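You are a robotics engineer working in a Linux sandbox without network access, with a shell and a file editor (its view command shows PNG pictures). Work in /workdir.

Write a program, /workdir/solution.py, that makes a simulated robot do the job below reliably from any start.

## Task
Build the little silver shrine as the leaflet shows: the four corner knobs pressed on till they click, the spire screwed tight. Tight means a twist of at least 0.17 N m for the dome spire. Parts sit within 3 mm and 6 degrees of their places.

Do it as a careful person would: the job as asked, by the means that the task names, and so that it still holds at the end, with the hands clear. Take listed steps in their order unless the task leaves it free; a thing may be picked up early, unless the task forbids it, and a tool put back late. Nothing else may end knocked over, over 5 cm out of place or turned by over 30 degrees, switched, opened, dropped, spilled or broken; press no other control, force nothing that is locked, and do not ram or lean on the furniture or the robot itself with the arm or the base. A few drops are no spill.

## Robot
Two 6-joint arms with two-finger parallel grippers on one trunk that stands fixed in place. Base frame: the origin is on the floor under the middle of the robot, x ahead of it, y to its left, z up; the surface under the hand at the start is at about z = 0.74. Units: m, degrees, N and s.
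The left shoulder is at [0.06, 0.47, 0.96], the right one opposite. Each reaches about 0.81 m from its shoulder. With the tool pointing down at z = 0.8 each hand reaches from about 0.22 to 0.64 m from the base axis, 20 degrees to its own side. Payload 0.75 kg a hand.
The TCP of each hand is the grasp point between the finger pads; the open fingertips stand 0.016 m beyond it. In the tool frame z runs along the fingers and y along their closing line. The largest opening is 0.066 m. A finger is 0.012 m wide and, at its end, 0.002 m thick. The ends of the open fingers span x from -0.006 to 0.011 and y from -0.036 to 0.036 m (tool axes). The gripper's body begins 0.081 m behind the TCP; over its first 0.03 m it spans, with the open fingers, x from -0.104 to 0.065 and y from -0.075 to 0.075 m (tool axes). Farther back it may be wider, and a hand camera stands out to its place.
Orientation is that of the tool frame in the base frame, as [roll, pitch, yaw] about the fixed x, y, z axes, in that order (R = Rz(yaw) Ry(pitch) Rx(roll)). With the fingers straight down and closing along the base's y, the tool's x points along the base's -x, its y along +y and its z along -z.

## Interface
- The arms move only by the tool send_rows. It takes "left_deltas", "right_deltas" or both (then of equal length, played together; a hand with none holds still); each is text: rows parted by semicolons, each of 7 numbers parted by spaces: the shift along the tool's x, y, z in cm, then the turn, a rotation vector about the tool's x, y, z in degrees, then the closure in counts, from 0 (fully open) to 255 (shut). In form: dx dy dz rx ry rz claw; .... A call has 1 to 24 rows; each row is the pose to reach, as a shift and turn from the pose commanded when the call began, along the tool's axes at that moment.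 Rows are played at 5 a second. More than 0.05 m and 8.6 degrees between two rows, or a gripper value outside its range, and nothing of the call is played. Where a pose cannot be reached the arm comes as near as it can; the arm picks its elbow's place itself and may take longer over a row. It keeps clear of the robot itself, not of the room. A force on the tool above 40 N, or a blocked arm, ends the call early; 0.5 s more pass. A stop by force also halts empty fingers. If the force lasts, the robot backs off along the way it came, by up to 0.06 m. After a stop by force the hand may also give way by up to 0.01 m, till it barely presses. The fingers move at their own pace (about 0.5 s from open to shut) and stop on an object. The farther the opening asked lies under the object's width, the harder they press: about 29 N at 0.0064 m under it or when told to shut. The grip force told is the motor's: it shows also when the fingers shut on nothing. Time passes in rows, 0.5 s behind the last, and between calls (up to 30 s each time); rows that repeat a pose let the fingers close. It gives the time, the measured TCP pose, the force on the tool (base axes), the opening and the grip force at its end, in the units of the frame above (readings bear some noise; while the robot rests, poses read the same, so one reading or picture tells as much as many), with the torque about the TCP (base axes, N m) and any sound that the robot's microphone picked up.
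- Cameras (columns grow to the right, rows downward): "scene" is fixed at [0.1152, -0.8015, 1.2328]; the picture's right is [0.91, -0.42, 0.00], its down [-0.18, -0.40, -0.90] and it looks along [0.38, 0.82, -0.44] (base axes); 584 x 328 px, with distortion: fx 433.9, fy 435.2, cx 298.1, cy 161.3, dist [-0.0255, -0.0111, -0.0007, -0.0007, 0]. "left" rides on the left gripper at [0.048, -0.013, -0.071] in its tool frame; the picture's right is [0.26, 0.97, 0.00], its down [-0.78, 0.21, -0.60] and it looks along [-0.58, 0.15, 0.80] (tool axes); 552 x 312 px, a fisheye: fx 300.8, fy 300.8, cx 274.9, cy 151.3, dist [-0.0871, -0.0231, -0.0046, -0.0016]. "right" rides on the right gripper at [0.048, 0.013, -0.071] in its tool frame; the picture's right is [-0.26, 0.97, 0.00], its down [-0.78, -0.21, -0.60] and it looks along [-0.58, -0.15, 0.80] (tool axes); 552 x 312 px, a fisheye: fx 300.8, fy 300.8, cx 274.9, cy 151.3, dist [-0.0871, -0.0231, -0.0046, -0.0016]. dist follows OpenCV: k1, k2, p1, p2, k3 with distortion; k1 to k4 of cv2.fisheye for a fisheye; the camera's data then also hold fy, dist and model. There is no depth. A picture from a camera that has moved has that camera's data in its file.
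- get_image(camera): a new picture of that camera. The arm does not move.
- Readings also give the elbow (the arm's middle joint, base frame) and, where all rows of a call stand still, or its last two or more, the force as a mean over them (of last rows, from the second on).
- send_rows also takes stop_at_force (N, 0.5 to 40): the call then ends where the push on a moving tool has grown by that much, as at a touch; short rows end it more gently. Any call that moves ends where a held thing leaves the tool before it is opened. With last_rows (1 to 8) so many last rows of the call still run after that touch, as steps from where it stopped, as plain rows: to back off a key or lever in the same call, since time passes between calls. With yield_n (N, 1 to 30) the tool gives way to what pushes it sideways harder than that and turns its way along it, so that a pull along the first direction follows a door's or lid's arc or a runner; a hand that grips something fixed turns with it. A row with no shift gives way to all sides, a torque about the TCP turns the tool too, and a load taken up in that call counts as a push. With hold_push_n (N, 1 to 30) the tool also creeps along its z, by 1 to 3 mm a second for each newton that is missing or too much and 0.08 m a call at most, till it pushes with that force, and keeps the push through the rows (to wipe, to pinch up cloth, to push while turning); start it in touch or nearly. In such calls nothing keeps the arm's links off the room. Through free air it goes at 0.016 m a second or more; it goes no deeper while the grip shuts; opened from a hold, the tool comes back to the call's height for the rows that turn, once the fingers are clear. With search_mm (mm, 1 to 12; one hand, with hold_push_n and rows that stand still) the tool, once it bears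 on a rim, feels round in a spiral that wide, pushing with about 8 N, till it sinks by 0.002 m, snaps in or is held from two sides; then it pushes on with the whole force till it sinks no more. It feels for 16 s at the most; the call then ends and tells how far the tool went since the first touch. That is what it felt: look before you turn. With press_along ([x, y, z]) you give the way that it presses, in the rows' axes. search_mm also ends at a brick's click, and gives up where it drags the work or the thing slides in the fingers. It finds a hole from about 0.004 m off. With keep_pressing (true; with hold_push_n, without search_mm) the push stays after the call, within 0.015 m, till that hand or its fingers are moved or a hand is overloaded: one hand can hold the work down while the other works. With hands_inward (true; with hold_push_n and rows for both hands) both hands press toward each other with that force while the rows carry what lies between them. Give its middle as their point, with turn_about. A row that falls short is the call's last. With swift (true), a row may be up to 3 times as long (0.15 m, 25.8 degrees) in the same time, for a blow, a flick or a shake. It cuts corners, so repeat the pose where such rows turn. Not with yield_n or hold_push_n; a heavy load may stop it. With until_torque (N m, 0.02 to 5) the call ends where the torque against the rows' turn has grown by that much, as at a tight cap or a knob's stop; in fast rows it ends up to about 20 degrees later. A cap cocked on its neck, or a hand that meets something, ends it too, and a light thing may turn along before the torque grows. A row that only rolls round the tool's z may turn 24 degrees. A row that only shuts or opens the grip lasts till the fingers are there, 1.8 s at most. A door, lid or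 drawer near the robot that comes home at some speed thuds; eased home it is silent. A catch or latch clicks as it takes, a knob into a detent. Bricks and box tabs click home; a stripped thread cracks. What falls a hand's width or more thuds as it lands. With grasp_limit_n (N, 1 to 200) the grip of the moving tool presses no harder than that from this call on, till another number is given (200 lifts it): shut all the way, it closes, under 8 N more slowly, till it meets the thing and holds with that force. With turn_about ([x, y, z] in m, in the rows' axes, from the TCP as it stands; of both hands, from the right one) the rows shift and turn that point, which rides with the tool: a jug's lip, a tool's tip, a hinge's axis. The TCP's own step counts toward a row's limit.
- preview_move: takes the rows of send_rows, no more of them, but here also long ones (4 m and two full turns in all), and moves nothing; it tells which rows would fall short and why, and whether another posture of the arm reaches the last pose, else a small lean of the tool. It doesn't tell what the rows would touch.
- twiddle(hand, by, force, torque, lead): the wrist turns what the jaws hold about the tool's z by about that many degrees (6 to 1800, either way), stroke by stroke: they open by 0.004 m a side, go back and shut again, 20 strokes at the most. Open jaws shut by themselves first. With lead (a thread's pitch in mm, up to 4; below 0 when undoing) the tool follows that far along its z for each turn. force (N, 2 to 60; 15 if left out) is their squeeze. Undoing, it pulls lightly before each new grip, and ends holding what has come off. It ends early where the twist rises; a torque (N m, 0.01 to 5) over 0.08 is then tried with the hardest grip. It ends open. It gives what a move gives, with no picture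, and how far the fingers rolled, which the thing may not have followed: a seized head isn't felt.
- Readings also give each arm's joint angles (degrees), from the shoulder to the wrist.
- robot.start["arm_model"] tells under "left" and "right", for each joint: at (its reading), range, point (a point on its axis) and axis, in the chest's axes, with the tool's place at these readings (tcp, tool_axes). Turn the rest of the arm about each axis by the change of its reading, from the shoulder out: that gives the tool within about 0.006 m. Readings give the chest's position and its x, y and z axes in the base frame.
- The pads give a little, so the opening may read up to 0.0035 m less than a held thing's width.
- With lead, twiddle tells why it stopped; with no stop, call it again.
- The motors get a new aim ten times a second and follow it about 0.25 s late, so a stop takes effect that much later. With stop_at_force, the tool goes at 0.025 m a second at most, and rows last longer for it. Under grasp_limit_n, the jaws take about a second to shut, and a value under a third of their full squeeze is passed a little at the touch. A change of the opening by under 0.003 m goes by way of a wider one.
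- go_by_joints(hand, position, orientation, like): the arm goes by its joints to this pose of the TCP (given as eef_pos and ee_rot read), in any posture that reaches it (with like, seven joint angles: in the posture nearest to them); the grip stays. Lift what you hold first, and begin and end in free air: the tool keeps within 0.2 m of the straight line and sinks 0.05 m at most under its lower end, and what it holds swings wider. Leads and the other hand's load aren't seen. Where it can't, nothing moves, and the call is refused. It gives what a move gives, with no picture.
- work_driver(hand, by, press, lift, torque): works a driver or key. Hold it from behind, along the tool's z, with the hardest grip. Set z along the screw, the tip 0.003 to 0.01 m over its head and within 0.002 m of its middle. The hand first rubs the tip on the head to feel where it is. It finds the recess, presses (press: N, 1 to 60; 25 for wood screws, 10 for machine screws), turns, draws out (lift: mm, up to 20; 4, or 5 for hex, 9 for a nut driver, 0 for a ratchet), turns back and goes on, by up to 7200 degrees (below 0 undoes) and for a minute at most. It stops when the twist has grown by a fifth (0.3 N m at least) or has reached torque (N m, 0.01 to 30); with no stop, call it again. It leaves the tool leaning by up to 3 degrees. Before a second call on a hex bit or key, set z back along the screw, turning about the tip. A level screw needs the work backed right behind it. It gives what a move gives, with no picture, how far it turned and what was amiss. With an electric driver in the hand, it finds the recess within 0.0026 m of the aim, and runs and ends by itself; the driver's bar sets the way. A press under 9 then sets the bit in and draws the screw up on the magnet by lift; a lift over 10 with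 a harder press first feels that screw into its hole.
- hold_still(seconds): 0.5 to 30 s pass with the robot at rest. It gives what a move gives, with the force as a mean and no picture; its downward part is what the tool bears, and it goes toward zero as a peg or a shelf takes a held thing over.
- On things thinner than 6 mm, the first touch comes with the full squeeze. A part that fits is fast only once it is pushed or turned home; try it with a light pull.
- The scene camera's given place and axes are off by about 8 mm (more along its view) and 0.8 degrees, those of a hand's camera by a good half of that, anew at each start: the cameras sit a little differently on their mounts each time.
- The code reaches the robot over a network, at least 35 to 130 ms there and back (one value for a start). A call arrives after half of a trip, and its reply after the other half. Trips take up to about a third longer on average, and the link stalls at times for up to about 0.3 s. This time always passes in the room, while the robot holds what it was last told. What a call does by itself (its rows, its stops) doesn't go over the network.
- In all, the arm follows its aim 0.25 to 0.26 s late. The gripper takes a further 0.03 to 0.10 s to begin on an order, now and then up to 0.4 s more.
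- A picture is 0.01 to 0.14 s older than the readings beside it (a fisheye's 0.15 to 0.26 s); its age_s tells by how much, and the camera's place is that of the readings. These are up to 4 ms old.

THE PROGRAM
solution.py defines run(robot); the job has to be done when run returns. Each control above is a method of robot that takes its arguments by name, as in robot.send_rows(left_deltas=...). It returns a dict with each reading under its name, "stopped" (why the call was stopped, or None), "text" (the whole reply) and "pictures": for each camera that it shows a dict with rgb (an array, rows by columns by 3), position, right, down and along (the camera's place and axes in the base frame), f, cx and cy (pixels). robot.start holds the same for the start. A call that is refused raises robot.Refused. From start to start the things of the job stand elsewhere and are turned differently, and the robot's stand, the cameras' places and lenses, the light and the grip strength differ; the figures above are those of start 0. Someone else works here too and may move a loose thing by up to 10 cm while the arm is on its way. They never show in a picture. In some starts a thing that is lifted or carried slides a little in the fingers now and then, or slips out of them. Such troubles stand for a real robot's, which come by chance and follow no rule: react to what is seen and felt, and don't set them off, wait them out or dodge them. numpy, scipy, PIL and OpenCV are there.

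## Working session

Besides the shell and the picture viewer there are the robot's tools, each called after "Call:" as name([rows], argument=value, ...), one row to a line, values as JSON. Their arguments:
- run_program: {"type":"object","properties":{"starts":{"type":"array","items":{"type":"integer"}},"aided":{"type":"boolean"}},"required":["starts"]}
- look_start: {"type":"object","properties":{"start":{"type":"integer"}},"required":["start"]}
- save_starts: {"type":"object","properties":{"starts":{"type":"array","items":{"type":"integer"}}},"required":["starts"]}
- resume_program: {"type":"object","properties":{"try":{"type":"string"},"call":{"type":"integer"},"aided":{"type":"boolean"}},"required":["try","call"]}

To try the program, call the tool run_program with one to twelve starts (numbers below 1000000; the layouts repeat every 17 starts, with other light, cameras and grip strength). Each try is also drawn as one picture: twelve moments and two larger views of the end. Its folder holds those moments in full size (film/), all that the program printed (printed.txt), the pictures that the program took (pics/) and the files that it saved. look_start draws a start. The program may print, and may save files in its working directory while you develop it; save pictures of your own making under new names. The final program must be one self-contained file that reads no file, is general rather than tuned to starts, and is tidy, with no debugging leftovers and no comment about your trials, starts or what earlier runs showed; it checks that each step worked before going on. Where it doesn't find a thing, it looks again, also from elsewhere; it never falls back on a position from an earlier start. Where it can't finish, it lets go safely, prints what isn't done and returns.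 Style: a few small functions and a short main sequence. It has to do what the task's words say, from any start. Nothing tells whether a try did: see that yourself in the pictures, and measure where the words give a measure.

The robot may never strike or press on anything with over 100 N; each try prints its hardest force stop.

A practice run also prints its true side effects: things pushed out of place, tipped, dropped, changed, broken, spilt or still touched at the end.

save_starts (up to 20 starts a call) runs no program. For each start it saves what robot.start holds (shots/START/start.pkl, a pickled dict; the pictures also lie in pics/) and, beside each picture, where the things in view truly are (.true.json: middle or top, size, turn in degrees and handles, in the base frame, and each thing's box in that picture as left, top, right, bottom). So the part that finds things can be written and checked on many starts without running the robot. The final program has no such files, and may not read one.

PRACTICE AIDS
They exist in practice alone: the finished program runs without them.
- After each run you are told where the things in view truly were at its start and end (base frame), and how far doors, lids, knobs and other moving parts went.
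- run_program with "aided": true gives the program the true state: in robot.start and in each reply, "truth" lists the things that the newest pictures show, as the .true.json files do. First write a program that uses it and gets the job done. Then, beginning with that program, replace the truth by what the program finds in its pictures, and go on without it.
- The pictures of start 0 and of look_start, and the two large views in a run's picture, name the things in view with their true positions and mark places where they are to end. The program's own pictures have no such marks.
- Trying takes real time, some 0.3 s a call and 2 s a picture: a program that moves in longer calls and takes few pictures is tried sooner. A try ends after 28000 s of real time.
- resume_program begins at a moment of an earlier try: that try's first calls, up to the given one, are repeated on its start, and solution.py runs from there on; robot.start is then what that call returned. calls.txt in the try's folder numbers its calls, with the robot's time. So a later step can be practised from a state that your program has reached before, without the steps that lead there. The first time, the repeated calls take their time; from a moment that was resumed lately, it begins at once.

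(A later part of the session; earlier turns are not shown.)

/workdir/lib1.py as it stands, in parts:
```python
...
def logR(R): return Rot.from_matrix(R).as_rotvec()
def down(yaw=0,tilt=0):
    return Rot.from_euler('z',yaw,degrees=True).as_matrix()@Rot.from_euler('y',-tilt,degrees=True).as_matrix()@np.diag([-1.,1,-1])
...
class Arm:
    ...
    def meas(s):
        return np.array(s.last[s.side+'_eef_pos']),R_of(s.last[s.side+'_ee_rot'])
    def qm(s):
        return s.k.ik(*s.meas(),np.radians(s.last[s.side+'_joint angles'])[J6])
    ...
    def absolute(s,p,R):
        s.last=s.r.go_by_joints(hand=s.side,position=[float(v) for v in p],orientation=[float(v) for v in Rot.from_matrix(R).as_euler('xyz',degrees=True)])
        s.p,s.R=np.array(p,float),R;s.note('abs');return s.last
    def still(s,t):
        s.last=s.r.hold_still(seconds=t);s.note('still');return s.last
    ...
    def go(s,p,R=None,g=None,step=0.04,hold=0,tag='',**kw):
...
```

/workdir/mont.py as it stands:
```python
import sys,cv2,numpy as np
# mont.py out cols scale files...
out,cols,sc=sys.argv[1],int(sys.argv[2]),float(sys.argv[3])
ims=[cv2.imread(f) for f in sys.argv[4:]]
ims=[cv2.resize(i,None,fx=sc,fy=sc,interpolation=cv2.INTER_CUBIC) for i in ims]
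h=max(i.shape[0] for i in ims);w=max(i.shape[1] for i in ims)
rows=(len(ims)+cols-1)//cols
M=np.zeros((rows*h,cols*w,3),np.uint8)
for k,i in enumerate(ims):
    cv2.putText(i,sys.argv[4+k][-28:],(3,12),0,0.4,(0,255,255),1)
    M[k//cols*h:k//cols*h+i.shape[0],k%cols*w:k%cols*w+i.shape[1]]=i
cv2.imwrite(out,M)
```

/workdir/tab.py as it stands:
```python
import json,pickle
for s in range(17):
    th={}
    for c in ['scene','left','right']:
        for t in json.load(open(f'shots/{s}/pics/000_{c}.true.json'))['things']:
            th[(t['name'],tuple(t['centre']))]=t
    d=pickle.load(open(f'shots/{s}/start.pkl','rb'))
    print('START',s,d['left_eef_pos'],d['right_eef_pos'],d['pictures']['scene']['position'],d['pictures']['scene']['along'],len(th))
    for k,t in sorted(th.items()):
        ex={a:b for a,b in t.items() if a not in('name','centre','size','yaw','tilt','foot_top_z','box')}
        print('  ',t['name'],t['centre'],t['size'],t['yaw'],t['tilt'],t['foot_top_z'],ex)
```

```bash
cd /workdir; ls -l --time-style=full-iso runs/004*/log.pkl runs/004*/solution.py solution.py; python3 -c "
from lib1 import *
L=pickle.load(open('runs/004_start3/log.pkl','rb'))
q0=L[1]['qc']
for e in L[1:]:
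    r=e['r'];t=e['tag']
    if t[0]=='j' and t[1] in '345' and t.split()[1] not in('3.0','3.6','2.2','1.0','-2.0'):continue
    print('%-8s'%t,r['time_s'],'q',np.degrees(e['q']-q0).round(2),'q-qc',np.degrees(e['q']-e['qc']).round(2),r['right_contact_force'])
"
```

```text
-rw-r--r-- 1 agent agent 196057 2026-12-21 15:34:13.860803923 +0000 runs/004_start20/log.pkl
-rw-r--r-- 1 agent agent   3781 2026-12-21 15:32:33.988992668 +0000 runs/004_start20/solution.py
-rw-r--r-- 1 agent agent 196348 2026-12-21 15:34:17.304803893 +0000 runs/004_start3/log.pkl
-rw-r--r-- 1 agent agent   3781 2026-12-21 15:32:34.850965383 +0000 runs/004_start3/solution.py
-rw-r--r-- 1 agent agent   3781 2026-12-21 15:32:12.544804945 +0000 solution.py
abs      3.4 q [-0.25  0.07  1.05  0.06  0.19  0.23] q-qc [-0.25  0.07  1.05  0.06  0.19  0.23] [-7.7, -5.9, -0.8]
still    4.5 q [-0.23  0.27  0.73  0.14  0.09  0.03] q-qc [-0.23  0.27  0.73  0.14  0.09  0.03] [-5.2, -4.0, -0.4]
still    5.7 q [-0.23  0.32  0.64  0.14  0.14  0.04] q-qc [-0.23  0.32  0.64  0.14  0.14  0.04] [-4.5, -3.9, -0.3]
still    7.3 q [-0.2   0.3   0.66  0.12  0.03  0.07] q-qc [-0.2   0.3   0.66  0.12  0.03  0.07] [-3.5, -3.0, 0.3]
still    9.9 q [-0.21  0.35  0.55  0.12  0.09  0.06] q-qc [-0.21  0.35  0.55  0.12  0.09  0.06] [-3.3, -2.4, 0.9]
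still    15.5 q [-0.18  0.39  0.51  0.11 -0.   -0.  ] q-qc [-0.18  0.39  0.51  0.11 -0.   -0.  ] [-3.1, -2.1, -0.4]
j0 3.0   16.4 q [ 2.6   0.38  0.43  0.14  0.29 -0.04] q-qc [-0.4   0.38  0.43  0.14  0.29 -0.04] [-7.9, -6.1, -2.8]
j0 3.3   17.3 q [ 3.05  0.38  0.44  0.1  -0.03  0.03] q-qc [-0.25  0.38  0.44  0.1  -0.03  0.03] [-2.5, -3.1, 0.0]
j0 3.6   18.1 q [ 3.29  0.38  0.44  0.1  -0.03 -0.04] q-qc [-0.31  0.38  0.44  0.1  -0.03 -0.04] [-2.3, -3.1, 0.2]
still    20.7 q [ 3.3   0.45  0.36  0.11  0.09 -0.03] q-qc [-0.3   0.45  0.36  0.11  0.09 -0.03] [-1.5, -2.2, -0.1]
j0 3.3   21.6 q [ 3.31  0.46  0.34  0.11  0.1  -0.02] q-qc [ 0.01  0.46  0.34  0.11  0.1  -0.02] [-3.3, -2.9, -1.3]
j0 3.0   22.4 q [ 3.02  0.48  0.35  0.11  0.07 -0.2 ] q-qc [ 0.02  0.48  0.35  0.11  0.07 -0.2 ] [-1.2, -0.4, 0.5]
j0 2.6   23.2 q [ 2.67  0.51  0.29  0.11  0.09 -0.16] q-qc [ 0.07  0.51  0.29  0.11  0.09 -0.16] [-2.3, -1.9, 0.0]
j0 2.2   24.0 q [ 2.23  0.54  0.26  0.12  0.2  -0.2 ] q-qc [ 0.03  0.54  0.26  0.12  0.2  -0.2 ] [-3.6, -2.7, -0.1]
j0 1.8   24.9 q [ 1.91  0.52  0.3   0.12  0.17 -0.12] q-qc [ 0.11  0.52  0.3   0.12  0.17 -0.12] [-3.8, -2.7, 0.1]
j0 1.4   25.7 q [ 1.52  0.55  0.24  0.13  0.31 -0.21] q-qc [ 0.12  0.55  0.24  0.13  0.31 -0.21] [-4.0, -3.2, -1.3]
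j0 1.0   26.5 q [ 1.18  0.58  0.2  -0.18  0.35 -0.18] q-qc [ 0.18  0.58  0.2  -0.18  0.35 -0.18] [-1.6, -1.4, 1.6]
j0 -2.0  27.6 q [-1.69  0.55  0.23 -0.07  0.33  0.12] q-qc [ 0.31  0.55  0.23 -0.07  0.33  0.12] [-3.9, -3.1, -0.9]
still    30.2 q [-1.81  0.6   0.13  0.02  0.27  0.19] q-qc [0.19 0.6  0.13 0.02 0.27 0.19] [-4.2, -2.1, 0.1]
j0 0.0   31.0 q [ 0.18  0.57  0.21 -0.21  0.05  0.23] q-qc [ 0.18  0.57  0.21 -0.21  0.05  0.23] [1.2, 0.6, 1.9]
j1 3.0   31.8 q [ 0.22  3.2   0.24  0.02 -0.02  0.11] q-qc [ 0.22  0.2   0.24  0.02 -0.02  0.11] [-1.3, 0.2, 1.4]
j1 3.3   32.7 q [ 0.2   3.32  0.54  0.03 -0.34  0.08] q-qc [ 0.2   0.02  0.54  0.03 -0.34  0.08] [1.7, 3.0, 4.1]
j1 3.6   33.5 q [ 0.18  3.58  0.6   0.06 -0.36  0.05] q-qc [ 0.18 -0.02  0.6   0.06 -0.36  0.05] [-0.6, 0.3, 2.8]
still    36.1 q [ 0.2   3.78  0.61 -0.01 -0.36  0.08] q-qc [ 0.2   0.18  0.61 -0.01 -0.36  0.08] [-3.1, -1.8, 1.6]
j1 3.3   36.9 q [ 0.18  3.81  0.57 -0.   -0.24  0.06] q-qc [ 0.18  0.51  0.57 -0.   -0.24  0.06] [-3.7, -2.0, 0.3]
j1 3.0   37.8 q [0.14 3.84 0.54 0.03 0.06 0.01] q-qc [0.14 0.84 0.54 0.03 0.06 0.01] [-1.7, -1.4, -1.1]
j1 2.6   38.6 q [0.13 3.83 0.48 0.04 0.11 0.1 ] q-qc [0.13 1.23 0.48 0.04 0.11 0.1 ] [-7.1, -3.0, -2.7]
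j1 2.2   39.4 q [0.15 3.81 0.44 0.03 0.08 0.12] q-qc [0.15 1.61 0.44 0.03 0.08 0.12] [-2.2, -1.5, -2.0]
j1 1.8   40.3 q [0.13 3.83 0.24 0.03 0.26 0.1 ] q-qc [0.13 2.03 0.24 0.03 0.26 0.1 ] [0.6, 0.8, -2.1]
j1 1.4   41.2 q [ 0.18  3.77  0.28 -0.01 -0.02  0.16] q-qc [ 0.18  2.37  0.28 -0.01 -0.02  0.16] [1.0, 1.7, -3.5]
j1 1.0   42.0 q [0.14 3.73 0.19 0.   0.21 0.12] q-qc [0.14 2.73 0.19 0.   0.21 0.12] [1.1, 1.0, -4.7]
j1 -2.0  42.8 q [-0.01  0.42  0.24  0.11  0.23 -0.04] q-qc [-0.01  2.42  0.24  0.11  0.23 -0.04] [-0.8, 0.1, -4.6]
still    45.4 q [-0.03  0.31  0.14  0.1   0.35 -0.06] q-qc [-0.03  2.31  0.14  0.1   0.35 -0.06] [1.0, 0.8, -3.6]
j1 0.0   46.3 q [-0.02  0.44  0.11  0.01  0.36 -0.12] q-qc [-0.02  0.44  0.11  0.01  0.36 -0.12] [-7.4, -5.2, -1.1]
j2 3.0   47.1 q [-0.05  0.55  2.97  0.04  0.2  -0.07] q-qc [-0.05  0.55 -0.03  0.04  0.2  -0.07] [3.2, 2.3, 1.8]
j2 3.3   47.9 q [-0.    0.54  3.63 -0.01 -0.04 -0.02] q-qc [-0.    0.54  0.33 -0.01 -0.04 -0.02] [4.0, 3.5, 3.0]
j2 3.6   48.8 q [-0.01  0.57  4.23  0.03 -0.37 -0.04] q-qc [-0.01  0.57  0.63  0.03 -0.37 -0.04] [2.4, 1.7, 1.8]
still    51.4 q [-0.02  0.53  4.33  0.03 -0.43 -0.04] q-qc [-0.02  0.53  0.73  0.03 -0.43 -0.04] [0.2, 1.3, 0.6]
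j2 3.3   52.2 q [-0.    0.49  4.35 -0.04 -0.1  -0.01] q-qc [-0.    0.49  1.05 -0.04 -0.1  -0.01] [-3.7, -1.5, -0.8]
j2 3.0   53.0 q [-0.04  0.55  4.08  0.04 -0.1  -0.07] q-qc [-0.04  0.55  1.08  0.04 -0.1  -0.07] [-6.1, -4.4, -2.5]
j2 2.6   53.8 q [-0.03  0.6   3.65  0.22  0.06 -0.1 ] q-qc [-0.03  0.6   1.05  0.22  0.06 -0.1 ] [-6.0, -4.3, -1.8]
j2 2.2   54.7 q [-0.03  0.55  3.04 -0.07  0.05 -0.03] q-qc [-0.03  0.55  0.84 -0.07  0.05 -0.03] [-6.2, -5.0, -2.7]
j2 1.8   55.5 q [-0.03  0.6   2.64  0.11  0.17 -0.07] q-qc [-0.03  0.6   0.84  0.11  0.17 -0.07] [-6.4, -4.4, -1.7]
j2 1.4   56.3 q [-0.05  0.58  2.2   0.15  0.12 -0.1 ] q-qc [-0.05  0.58  0.8   0.15  0.12 -0.1 ] [-3.7, -3.7, -0.9]
j2 1.0   57.1 q [-0.03  0.6   1.72  0.09  0.09 -0.05] q-qc [-0.03  0.6   0.72  0.09  0.09 -0.05] [-7.1, -4.2, -3.4]
j2 -2.0  58.0 q [-0.05  0.55 -1.2  -0.07  0.06 -0.03] q-qc [-0.05  0.55  0.8  -0.07  0.06 -0.03] [-6.9, -4.5, -1.5]
still    60.6 q [-0.01  0.63 -1.51 -0.1   0.08  0.01] q-qc [-0.01  0.63  0.49 -0.1   0.08  0.01] [-6.8, -5.1, -1.4]
j2 0.0   61.4 q [-0.03  0.62 -0.47 -0.07  0.16 -0.01] q-qc [-0.03  0.62 -0.47 -0.07  0.16 -0.01] [2.5, 2.4, 2.9]
j3 3.0   62.3 q [ 0.01  0.68 -0.37  2.56  0.18  0.11] q-qc [ 0.01  0.68 -0.37 -0.44  0.18  0.11] [2.2, 0.9, 2.7]
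j3 3.6   63.9 q [ 0.04  0.64 -0.22  3.29  0.08  0.07] q-qc [ 0.04  0.64 -0.22 -0.31  0.08  0.07] [0.5, 0.8, 2.2]
still    66.5 q [ 0.07  0.64 -0.07  3.3   0.02  0.09] q-qc [ 0.07  0.64 -0.07 -0.3   0.02  0.09] [0.9, 0.6, 1.2]
j3 3.0   68.2 q [0.09 0.74 0.03 3.23 0.04 0.13] q-qc [0.09 0.74 0.03 0.23 0.04 0.13] [3.1, 2.6, 2.2]
j3 2.2   69.8 q [0.06 0.77 0.16 2.32 0.1  0.01] q-qc [0.06 0.77 0.16 0.12 0.1  0.01] [-3.3, -2.9, -0.8]
j3 1.0   72.3 q [0.07 0.75 0.17 1.16 0.05 0.09] q-qc [0.07 0.75 0.17 0.16 0.05 0.09] [-1.9, -1.1, 0.8]
j3 -2.0  73.2 q [-0.03  0.73  0.23 -1.65  0.03  0.06] q-qc [-0.03  0.73  0.23  0.35  0.03  0.06] [-0.5, -0.1, 0.9]
still    75.8 q [-0.03  0.79  0.19 -1.95  0.05  0.04] q-qc [-0.03  0.79  0.19  0.05  0.05  0.04] [-1.0, -0.6, 0.8]
j4 3.0   77.4 q [-0.04  0.75  0.23  0.04  2.64  0.04] q-qc [-0.04  0.75  0.23  0.04 -0.36  0.04] [-1.1, -0.9, -0.6]
j4 3.6   79.1 q [ 0.04  0.78  0.29 -0.2   3.08  0.16] q-qc [ 0.04  0.78  0.29 -0.2  -0.52  0.16] [0.3, -1.3, 0.1]
still    81.7 q [ 0.07  0.78  0.32 -0.18  3.16  0.18] q-qc [ 0.07  0.78  0.32 -0.18 -0.44  0.18] [-0.7, -0.8, 0.0]
j4 3.0   83.3 q [ 0.1   0.76  0.3  -0.01  2.97  0.18] q-qc [ 0.1   0.76  0.3  -0.01 -0.03  0.18] [0.0, -0.5, 1.4]
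j4 2.2   85.0 q [ 0.1   0.81  0.23 -0.03  2.79  0.19] q-qc [ 0.1   0.81  0.23 -0.03  0.59  0.19] [-6.2, -4.1, -1.0]
j4 1.0   87.5 q [0.07 0.85 0.15 0.04 0.92 0.16] q-qc [ 0.07  0.85  0.15  0.04 -0.08  0.16] [-0.2, -1.0, 2.0]
j4 -2.0  88.3 q [ 0.08  0.8   0.22  0.05 -1.43  0.17] q-qc [0.08 0.8  0.22 0.05 0.57 0.17] [-5.4, -2.9, -1.0]
still    90.9 q [ 0.09  0.88  0.1   0.   -1.78  0.19] q-qc [0.09 0.88 0.1  0.   0.22 0.19] [-3.1, -2.4, -0.7]
j5 3.0   92.6 q [ 0.05  0.9   0.1  -0.02 -0.49  2.46] q-qc [ 0.05  0.9   0.1  -0.02 -0.49 -0.54] [-0.6, -0.9, -0.2]
j5 3.6   94.2 q [ 0.06  0.92  0.09  0.03 -0.3   3.25] q-qc [ 0.06  0.92  0.09  0.03 -0.3  -0.35] [-1.5, -0.4, -0.2]
still    96.9 q [ 0.04  0.96  0.07  0.05 -0.23  3.33] q-qc [ 0.04  0.96  0.07  0.05 -0.23 -0.27] [-0.7, -0.3, -0.3]
j5 3.0   98.5 q [ 0.02  0.97  0.08  0.07 -0.14  3.3 ] q-qc [ 0.02  0.97  0.08  0.07 -0.14  0.3 ] [-0.1, -1.9, -0.8]
j5 2.2   100.2 q [ 0.04  1.03 -0.01 -0.01  0.1   2.84] q-qc [ 0.04  1.03 -0.01 -0.01  0.1   0.64] [3.2, 2.4, 1.7]
j5 1.0   102.6 q [ 0.03  0.94  0.3   0.05 -0.24  1.42] q-qc [ 0.03  0.94  0.3   0.05 -0.24  0.42] [2.8, 2.6, 2.3]
j5 -2.0  103.5 q [ 0.03  0.94  0.3   0.   -0.04 -1.87] q-qc [ 0.03  0.94  0.3   0.   -0.04  0.13] [-1.0, -0.7, 0.2]
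still    106.1 q [ 0.03  0.92  0.34 -0.01 -0.15 -1.87] q-qc [ 0.03  0.92  0.34 -0.01 -0.15  0.13] [-2.1, -0.6, 0.2]
```

```bash
cd /workdir
cat lib1.py > solution.py; cat >> solution.py <<'E'
def run(robot):
    log=[];t0=time.time();pics=[]
    A=Arm(robot,'right',log);B=Arm(robot,'left',log)
    def pic(a,tag):
        a.still(0.5)
        r=robot.get_image(camera=a.side);p=r['pictures'][a.side];p['tag']=tag;p['side']=a.side;p['q']=a.qm();p['tcp']=a.meas();p['w']=a.last[a.side+'_gripper_width'];pics.append(p)
    def view(a,p,yaw,tilt,tag,g=0):
        p=np.array(p,float)
        if np.linalg.norm(p[:2]-a.p[:2])>0.03 or np.linalg.norm(logR(a.R.T@down(yaw,tilt)))>0.3:
            a.go([*a.p[:2],max(a.p[2],0.93)]);a.go([*p[:2],max(p[2],0.93)],down(yaw,tilt))
        a.go(p,down(yaw,tilt),g=g);pic(a,tag)
    B.absolute([0.3,0.3,1.05],down())
    A.absolute([0.42,-0.2,0.98],down(0,0))
    for yaw in (0,45,90,-45,-90,135):
        view(A,[0.445,-0.15,0.93],yaw,0,'plinth');view(A,[0.445,-0.15,0.87],yaw,0,'plinth')
    view(A,[0.42,-0.15,0.88],0,30,'plinth');view(A,[0.40,-0.15,0.84],0,45,'plinth')
    view(A,[0.43,-0.15,0.88],0,-30,'plinth')
    view(A,[0.40,-0.18,0.86],40,40,'plinth')
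    view(A,[0.41,-0.2,0.83],0,0,'plinth');view(A,[0.41,-0.1,0.83],0,0,'plinth');view(A,[0.47,-0.11,0.83],0,0,'plinth')
    view(A,[0.445,-0.35,0.92],0,0,'pillar');view(A,[0.36,-0.35,0.92],0,30,'pillar')
    view(A,[0.41,-0.42,0.87],90,40,'pillar');view(A,[0.41,-0.42,0.82],90,40,'pillar')
    view(A,[0.565,-0.29,0.89],0,0,'panel');view(A,[0.54,-0.29,0.88],0,15,'panel');view(A,[0.55,-0.39,0.84],0,0,'rail');view(A,[0.55,-0.42,0.82],-30,20,'rail')
    view(A,[0.58,-0.385,0.85],90,0,'rail')
    view(A,[0.386,-0.519,0.81],0,0,'knob');view(A,[0.386,-0.519,0.80],0,40,'knob')
    view(A,[0.523,-0.255,0.86],0,0,'seat')
    A.go([*A.p[:2],1.0]);A.go([0.35,-0.45,1.05],down())
    for g in (60,128,200,255): A.go(A.p,g=g,hold=4);pic(A,'fingers')
    view(B,[0.55,0.08,0.9],-30,20,'roof');view(B,[0.52,0.1,0.86],-40,40,'roof');view(B,[0.5,0.1,0.93],-30,0,'roof')
    view(B,[0.295,0.092,0.86],-30,0,'dome');view(B,[0.295,0.092,0.84],-90,30,'dome');view(B,[0.47,-0.02,0.84],-50,35,'spire')
    print(time.time()-t0,A.last['time_s'])
    pickle.dump((log,pics),open('log.pkl','wb'))
E
```

```text
(no output)
```

Call:
run_program(starts=[3,20,37,54])

```text
start 3: the program ran to its end; ended at 185 s after 183 calls; force stops 0; side effects: none; picture: runs/005_start3/film.png
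truly, at the start (base frame, m): shrine plinth middle [0.436, -0.15, 0.771], turned -90.0 degrees; lotus seat middle [0.523, -0.265, 0.762], turned 20.0 degrees; arched panel middle [0.565, -0.29, 0.796], turned -90.0 degrees; side railing middle [0.58, -0.385, 0.775], turned -90.0 degrees; side railing middle [0.59, -0.035, 0.775], turned -90.0 degrees; shrine pillar middle [0.375, -0.29, 0.81], turned -90.0 degrees; shrine pillar middle [0.375, -0.35, 0.81], turned -90.0 degrees; shrine pillar middle [0.445, -0.29, 0.81], turned -90.0 degrees; shrine pillar middle [0.445, -0.35, 0.81], turned -90.0 degrees; shrine roof middle [0.566, 0.075, 0.787], turned 78.0 degrees; fluted dome middle [0.295, 0.092, 0.768], turned 85.0 degrees; corner knob middle [0.322, -0.216, 0.765], turned 2.0 degrees; corner knob middle [0.333, -0.142, 0.765], turned -161.0 degrees; corner knob middle [0.386, -0.519, 0.753], turned -135.0 degrees; corner knob middle [0.641, -0.403, 0.753], turned -148.0 degrees; dome spire middle [0.486, -0.031, 0.777], turned -18.0 degrees
truly, at the end (base frame, m): shrine plinth middle [0.437, -0.148, 0.771], turned -90.0 degrees; lotus seat middle [0.523, -0.265, 0.762], turned 20.0 degrees; arched panel middle [0.565, -0.29, 0.796], turned -90.0 degrees; side railing middle [0.58, -0.385, 0.775], turned -90.0 degrees; side railing middle [0.59, -0.035, 0.775], turned -90.0 degrees; shrine pillar middle [0.38, -0.334, 0.771], turned -72.0 degrees; shrine pillar middle [0.359, -0.328, 0.761], turned 117.0 degrees; shrine pillar middle [0.425, -0.339, 0.762], turned 133.0 degrees; shrine pillar middle [0.45, -0.362, 0.811], turned -88.0 degrees; shrine roof middle [0.566, 0.075, 0.787], turned 78.0 degrees; fluted dome middle [0.295, 0.092, 0.768],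 turned 85.0 degrees; corner knob middle [0.322, -0.216, 0.765], turned 2.0 degrees; corner knob middle [0.333, -0.142, 0.765], turned -161.0 degrees; corner knob middle [0.386, -0.519, 0.753], turned -135.0 degrees; corner knob middle [0.641, -0.403, 0.753], turned -148.0 degrees; dome spire middle [0.486, -0.031, 0.777], turned -18.0 degrees
269.74943804740906 153.3

start 20: the program ran to its end; ended at 181 s after 183 calls; force stops 3, the hardest at 53 N; side effects: none; picture: runs/005_start20/film.png
truly, at the start (base frame, m): shrine plinth middle [0.436, -0.15, 0.771], turned -90.0 degrees; lotus seat middle [0.523, -0.265, 0.762], turned 20.0 degrees; arched panel middle [0.565, -0.29, 0.796], turned -90.0 degrees; side railing middle [0.58, -0.385, 0.775], turned -90.0 degrees; side railing middle [0.59, -0.035, 0.775], turned -90.0 degrees; shrine pillar middle [0.375, -0.29, 0.81], turned -90.0 degrees; shrine pillar middle [0.375, -0.35, 0.81], turned -90.0 degrees; shrine pillar middle [0.445, -0.29, 0.81], turned -90.0 degrees; shrine pillar middle [0.445, -0.35, 0.81], turned -90.0 degrees; shrine roof middle [0.566, 0.075, 0.787], turned 78.0 degrees; fluted dome middle [0.295, 0.092, 0.768], turned 85.0 degrees; corner knob middle [0.322, -0.216, 0.765], turned 2.0 degrees; corner knob middle [0.333, -0.142, 0.765], turned -161.0 degrees; corner knob middle [0.386, -0.519, 0.753], turned -135.0 degrees; corner knob middle [0.641, -0.403, 0.753], turned -148.0 degrees; dome spire middle [0.486, -0.031, 0.777], turned -18.0 degrees
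truly, at the end (base frame, m): shrine plinth middle [0.436, -0.15, 0.771], turned -90.0 degrees; lotus seat middle [0.523, -0.265, 0.762], turned 20.0 degrees; arched panel middle [0.565, -0.29, 0.796], turned -90.0 degrees; side railing middle [0.58, -0.385, 0.775], turned -90.0 degrees; side railing middle [0.59, -0.035, 0.775], turned -90.0 degrees; shrine pillar middle [0.385, -0.298, 0.811], turned -90.0 degrees; shrine pillar middle [0.409, -0.305, 0.767], turned -24.0 degrees; shrine pillar middle [0.445, -0.29, 0.81], turned -91.0 degrees; shrine pillar middle [0.445, -0.35, 0.81], turned -90.0 degrees; shrine roof middle [0.566, 0.075, 0.787], turned 78.0 degrees; fluted dome middle [0.295, 0.092, 0.768], turned 85.0 degrees; corner knob middle [0.322, -0.216, 0.765], turned 2.0 degrees; corner knob middle [0.333, -0.142, 0.765], turned -161.0 degrees; corner knob middle [0.386, -0.519, 0.753], turned -135.0 degrees; corner knob middle [0.641, -0.403, 0.753], turned -148.0 degrees; dome spire middle [0.486, -0.031, 0.777], turned -18.0 degrees
274.25783133506775 151.0

start 37: the program ran to its end; ended at 186 s after 183 calls; force stops 1, the hardest at 50 N; side effects: none; picture: runs/005_start37/film.png
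truly, at the start (base frame, m): shrine plinth middle [0.436, -0.15, 0.771], turned -90.0 degrees; lotus seat middle [0.523, -0.265, 0.762], turned 20.0 degrees; arched panel middle [0.565, -0.29, 0.796], turned -90.0 degrees; side railing middle [0.58, -0.385, 0.775], turned -90.0 degrees; side railing middle [0.59, -0.035, 0.775], turned -90.0 degrees; shrine pillar middle [0.375, -0.29, 0.81], turned -90.0 degrees; shrine pillar middle [0.375, -0.35, 0.81], turned -90.0 degrees; shrine pillar middle [0.445, -0.29, 0.81], turned -90.0 degrees; shrine pillar middle [0.445, -0.35, 0.81], turned -90.0 degrees; shrine roof middle [0.566, 0.075, 0.787], turned 78.0 degrees; fluted dome middle [0.295, 0.092, 0.768], turned 85.0 degrees; corner knob middle [0.322, -0.216, 0.765], turned 2.0 degrees; corner knob middle [0.333, -0.142, 0.765], turned -161.0 degrees; corner knob middle [0.386, -0.519, 0.753], turned -135.0 degrees; corner knob middle [0.641, -0.403, 0.753], turned -148.0 degrees; dome spire middle [0.486, -0.031, 0.777], turned -18.0 degrees
truly, at the end (base frame, m): shrine plinth middle [0.468, -0.116, 0.771], turned -92.0 degrees; lotus seat middle [0.523, -0.265, 0.762], turned 20.0 degrees; arched panel middle [0.565, -0.29, 0.796], turned -90.0 degrees; side railing middle [0.58, -0.385, 0.775], turned -90.0 degrees; side railing middle [0.59, -0.035, 0.775], turned -90.0 degrees; shrine pillar middle [0.434, -0.272, 0.765], turned -70.0 degrees; shrine pillar middle [0.375, -0.35, 0.81], turned -90.0 degrees; shrine pillar middle [0.45, -0.316, 0.809], turned -91.0 degrees; shrine pillar middle [0.445, -0.35, 0.81], turned -90.0 degrees; shrine roof middle [0.566, 0.075, 0.787], turned 78.0 degrees; fluted dome middle [0.295, 0.092, 0.768], turned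 85.0 degrees; corner knob middle [0.309, -0.189, 0.759], turned -26.0 degrees; corner knob middle [0.333, -0.142, 0.765], turned -161.0 degrees; corner knob middle [0.386, -0.519, 0.753], turned -135.0 degrees; corner knob middle [0.641, -0.403, 0.753], turned -148.0 degrees; dome spire middle [0.486, -0.031, 0.777], turned -18.0 degrees
271.1976957321167 155.7

start 54: the program ran to its end; ended at 169 s after 183 calls; force stops 4, the hardest at 91 N; side effects: none; picture: runs/005_start54/film.png
truly, at the start (base frame, m): shrine plinth middle [0.436, -0.15, 0.771], turned -90.0 degrees; lotus seat middle [0.523, -0.265, 0.762], turned 20.0 degrees; arched panel middle [0.565, -0.29, 0.796], turned -90.0 degrees; side railing middle [0.58, -0.385, 0.775], turned -90.0 degrees; side railing middle [0.59, -0.035, 0.775], turned -90.0 degrees; shrine pillar middle [0.375, -0.29, 0.81], turned -90.0 degrees; shrine pillar middle [0.375, -0.35, 0.81], turned -90.0 degrees; shrine pillar middle [0.445, -0.29, 0.81], turned -90.0 degrees; shrine pillar middle [0.445, -0.35, 0.81], turned -90.0 degrees; shrine roof middle [0.566, 0.075, 0.787], turned 78.0 degrees; fluted dome middle [0.295, 0.092, 0.768], turned 85.0 degrees; corner knob middle [0.322, -0.216, 0.765], turned 2.0 degrees; corner knob middle [0.333, -0.142, 0.765], turned -161.0 degrees; corner knob middle [0.386, -0.519, 0.753], turned -135.0 degrees; corner knob middle [0.641, -0.403, 0.753], turned -148.0 degrees; dome spire middle [0.486, -0.031, 0.777], turned -18.0 degrees
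truly, at the end (base frame, m): shrine plinth middle [0.436, -0.15, 0.771], turned -90.0 degrees; lotus seat middle [0.523, -0.265, 0.762], turned 20.0 degrees; arched panel middle [0.565, -0.29, 0.796], turned -90.0 degrees; side railing middle [0.58, -0.385, 0.775], turned -90.0 degrees; side railing middle [0.591, -0.035, 0.775], turned -90.0 degrees; shrine pillar middle [0.375, -0.29, 0.81], turned -90.0 degrees; shrine pillar middle [0.399, -0.293, 0.765], turned 167.0 degrees; shrine pillar middle [0.445, -0.29, 0.81], turned -91.0 degrees; shrine pillar middle [0.445, -0.35, 0.81], turned -90.0 degrees; shrine roof middle [0.513, 0.059, 0.787], turned 78.0 degrees; fluted dome middle [0.295, 0.093, 0.768], turned 86.0 degrees; corner knob middle [0.322, -0.216, 0.765], turned 2.0 degrees; corner knob middle [0.336, -0.147, 0.765], turned -160.0 degrees; corner knob middle [0.386, -0.519, 0.753], turned -135.0 degrees; corner knob middle [0.641, -0.403, 0.753], turned -148.0 degrees; dome spire middle [0.487, -0.031, 0.777], turned -18.0 degrees
276.0561625957489 140.6
```

```bash
cd /workdir; cat > show.py <<'E'
import sys,pickle,cv2,numpy as np
# show.py run cols scale idx...   (pics from log.pkl)
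d=pickle.load(open(f'runs/{sys.argv[1]}/log.pkl','rb'));P=d[1]
cols,sc=int(sys.argv[2]),float(sys.argv[3]);ims=[]
for k in sys.argv[4:]:
    k=k.split(':');i=P[int(k[0])]['rgb'][:,:,::-1].copy()
    if len(k)>1: x0,y0,x1,y1=map(int,k[1].split(','));i=i[y0:y1,x0:x1]
    i=cv2.resize(i,None,fx=sc,fy=sc,interpolation=cv2.INTER_CUBIC);cv2.putText(i,k[0]+' '+str(P[int(k[0])].get('tag','')),(3,14),0,0.5,(0,255,255),1);ims.append(i)
h=max(i.shape[0] for i in ims);w=max(i.shape[1] for i in ims);rows=(len(ims)+cols-1)//cols
M=np.zeros((rows*h,cols*w,3),np.uint8)
for k,i in enumerate(ims): M[k//cols*h:k//cols*h+i.shape[0],k%cols*w:k%cols*w+i.shape[1]]=i
cv2.imwrite('v/a.png',M)
E
python3 show.py 005_start3 3 1 1 3 5 7 9 11 12 13 14 15 16 17 18 19 20 21 22 23; cp v/a.png v/b.png;  python3 show.py 005_start3 3 1 24 25 26 27 28 29 30 31 32 33 34 35 36 37 38 39 40
```

```text
(no output)
```

View /workdir/v/b.png

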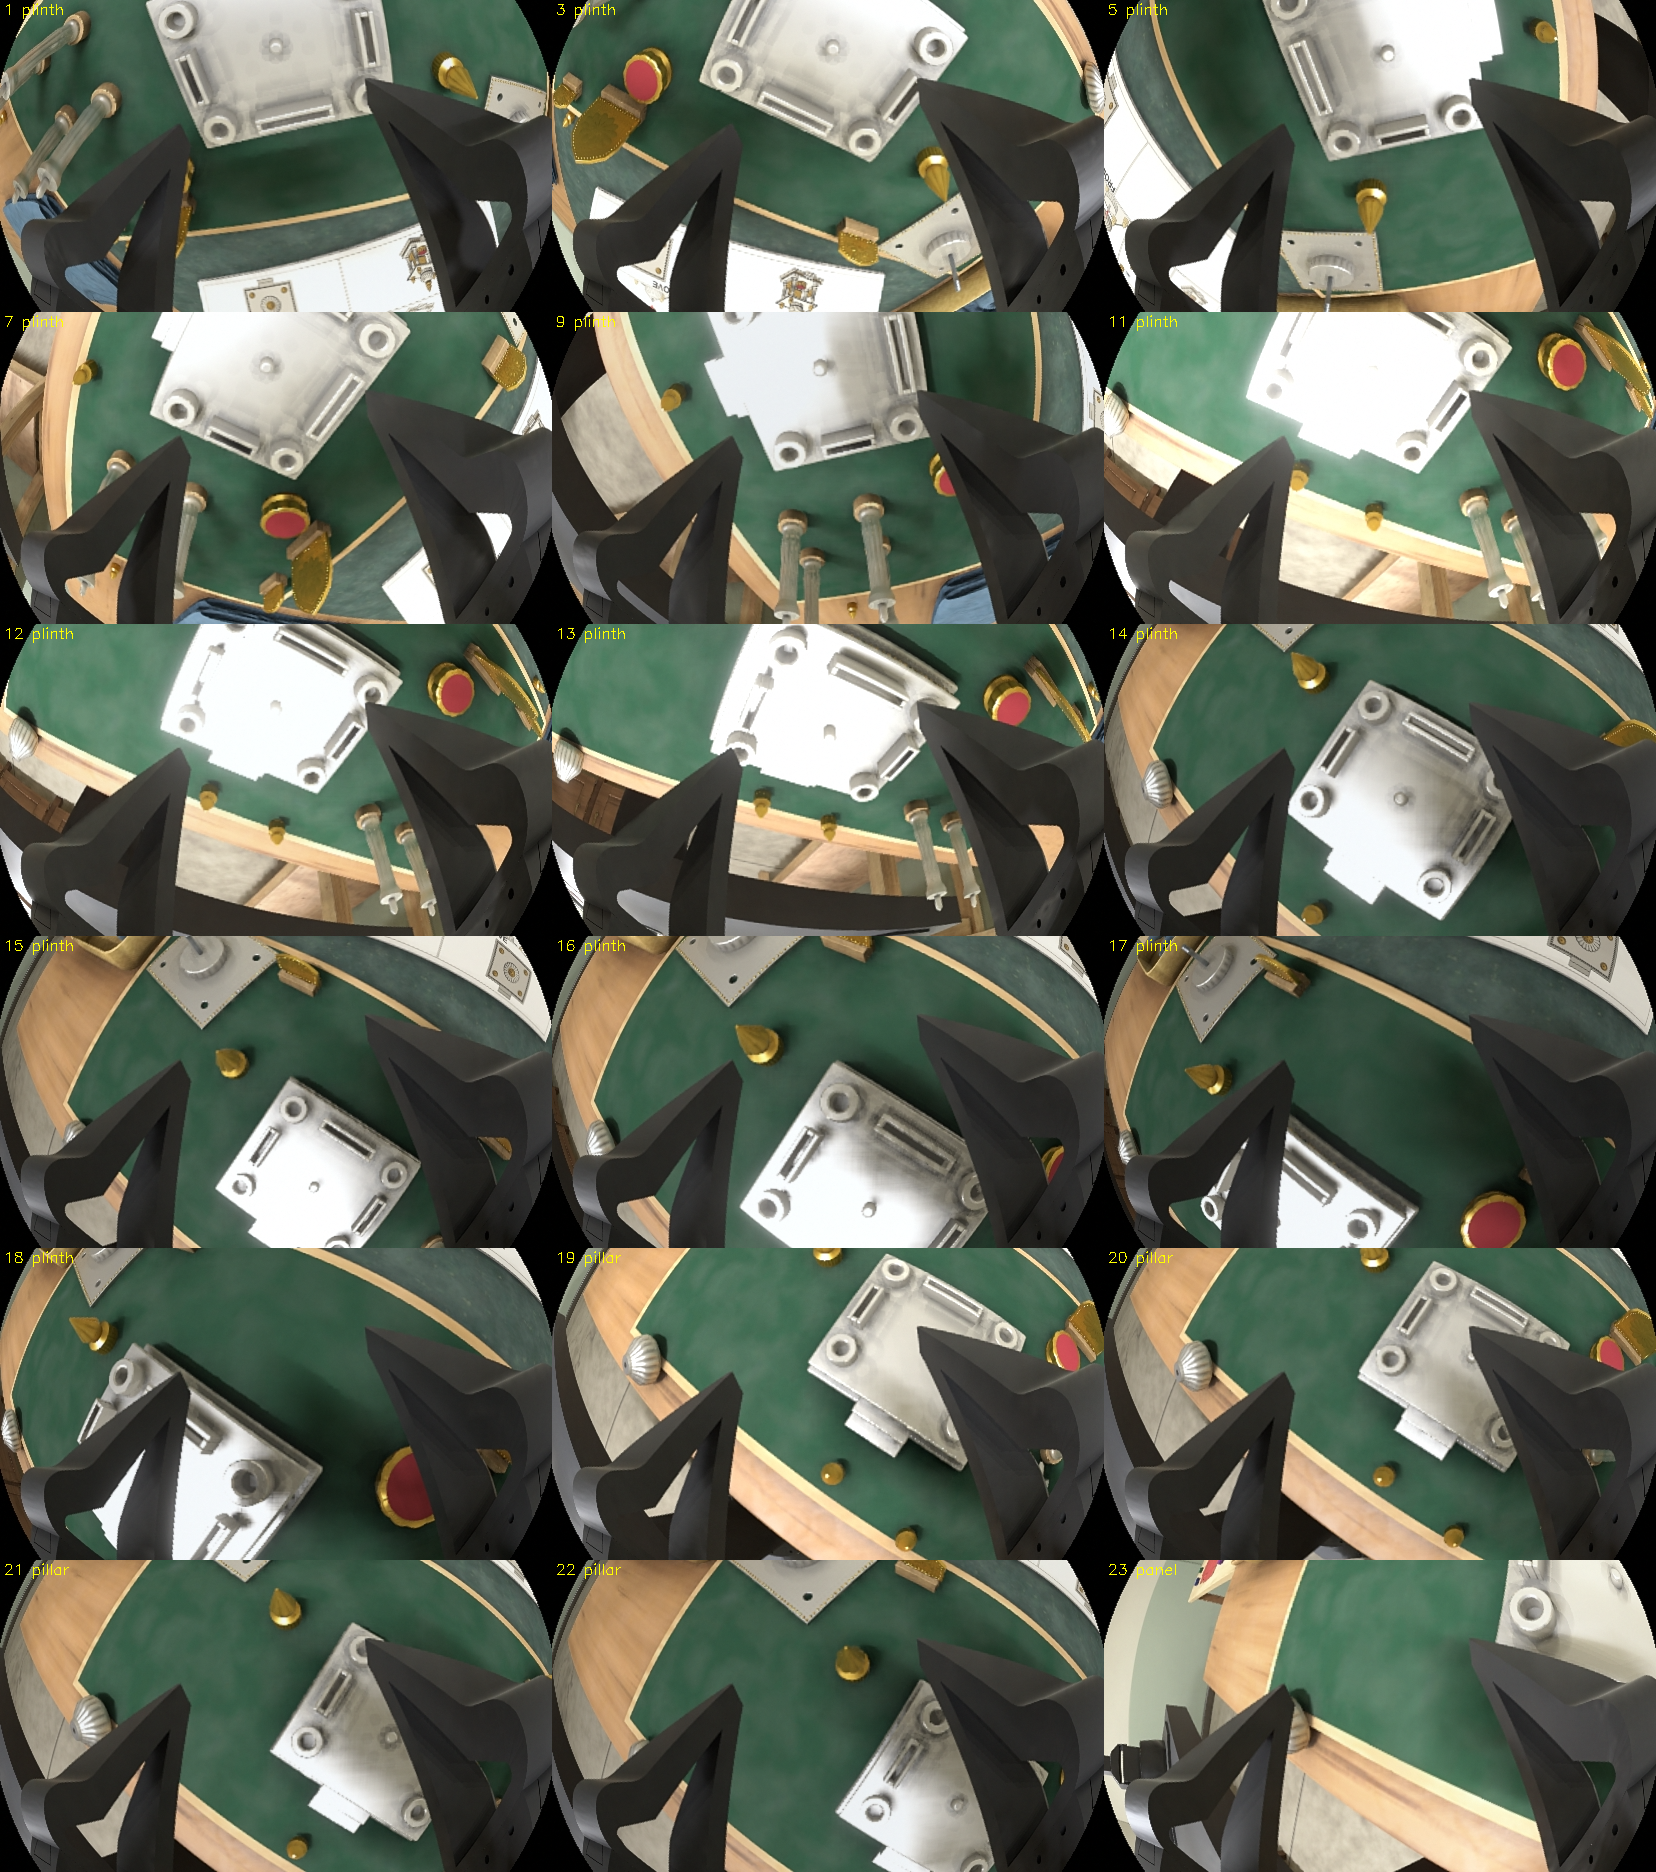

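View /workdir/v/a.png

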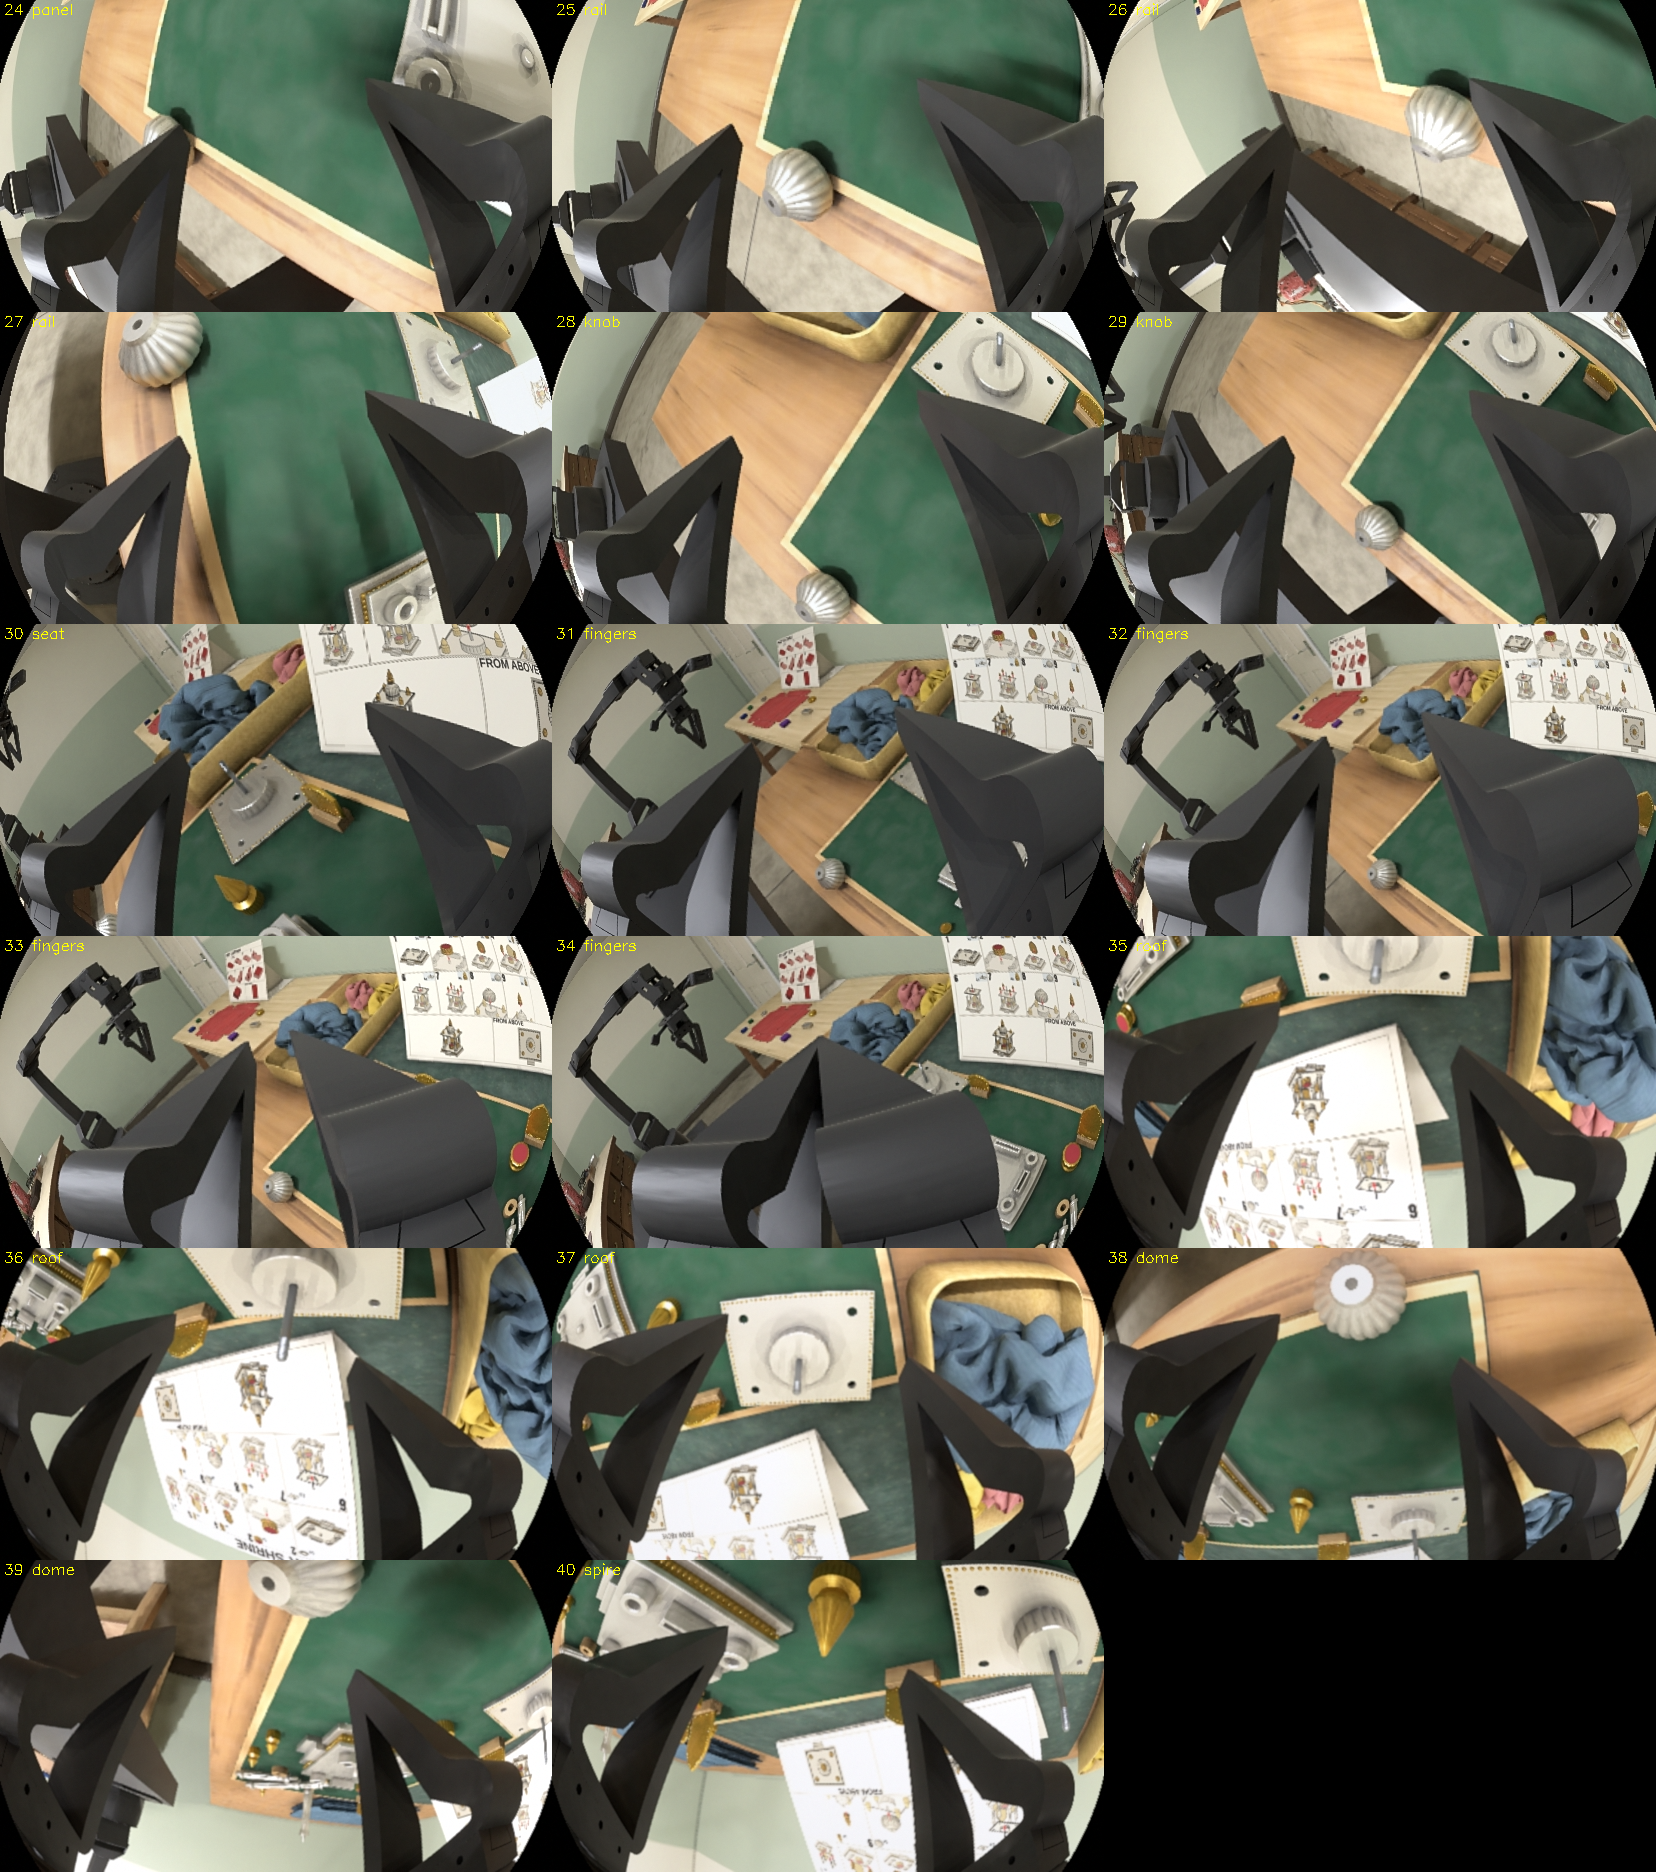

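```bash
cd /workdir; python3 -c "
from lib1 import *
L,P=pickle.load(open('runs/005_start3/log.pkl','rb'))
for e in L[24:42]:
    r=e['r']
    if e['tag']=='still':continue
    print(r['time_s'],'q',np.degrees(e['q']).round(1),'qc',np.degrees(e['qc']).round(1),r['stopped'],[l for l in r['text'].split('\n') if not l.startswith(('left_','right_','chest','time'))])
"
```

```text
32.2 q [39.8 34.9 75.5  0.  70.  84.5] qc [39.7 34.5 75.7  0.  69.8 84.7] None ["right joints allow a turn about the tool's z of: [90.0, -260.0]"]
34.5 q [39.8 34.2 70.   0.  78.9 84.4] qc [39.7 31.1 69.7  0.  79.2 84.7] None ["right joints allow a turn about the tool's z of: [90.0, -260.0]"]
36.5 q [ 39.8  33.6  69.9  -0.1  78.9 129.6] qc [ 39.7  31.1  69.7   0.   79.1 129.7] None ["right joints allow a turn about the tool's z of: [40.0, -300.0]"]
37.3 q [ 39.8  33.6  69.8   0.   79.  129.6] qc [ 39.7  31.1  69.7   0.   79.1 129.7] None ["right joints allow a turn about the tool's z of: [40.0, -300.0]"]
39.6 q [ 39.8  34.5  76.1  -0.   69.8 129.7] qc [ 39.7  34.5  75.7   0.   69.7 129.7] None ["right joints allow a turn about the tool's z of: [40.0, -300.0]"]
41.9 q [ 39.7  33.9  70.4   0.   78.8 129.6] qc [ 39.7  31.1  69.7   0.   79.1 129.7] None ["right joints allow a turn about the tool's z of: [40.0, -300.0]"]
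43.9 q [ 39.6  33.7  70.3   0.2  79.2 175. ] qc [ 39.7  31.1  69.7  -0.   79.2 264.7] None ['right hand out of reach, approached as far as the arm can: row 7 (row 7: joint 6 at its end (1 is at the shoulder); short by 0.002 m and 10.0 degrees)', "right joints allow a turn about the tool's z of: [0.0, -350.0]"]
44.7 q [ 39.6  33.7  70.1   0.2  79.2 175. ] qc [ 39.7  31.1  69.7  -0.   79.2 264.7] None ["right joints allow a turn about the tool's z of: [0.0, -350.0]"]
47.0 q [ 39.6  34.5  75.5   0.3  70.4 175. ] qc [ 39.7  34.5  75.7  -0.1  69.8 264.7] None ["right joints allow a turn about the tool's z of: [0.0, -350.0]"]
49.2 q [ 39.5  33.7  70.1   0.2  79.2 175. ] qc [ 39.7  31.1  69.7  -0.   79.2 264.7] None ["right joints allow a turn about the tool's z of: [0.0, -350.0]"]
50.1 q [ 39.3  33.7  69.7   0.7  79.7 175.3] qc [ 50.9  16.3  99.  -30.9  49.1  68.1] None ['right hand out of reach, approached as far as the arm can: row 1 (row 1: joint 6 at its end (1 is at the shoulder); short by 0.002 m and 7.0 degrees)', "right joints allow a turn about the tool's z of: [0.0, -350.0]"]
51.1 q [ 39.3  39.2  64.6   0.8  77.7 175.4] qc [ 50.9  20.9 102.7 -35.3  42.1  74.5] None ["right joints allow a turn about the tool's z of: [0.0, -350.0]"]
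```

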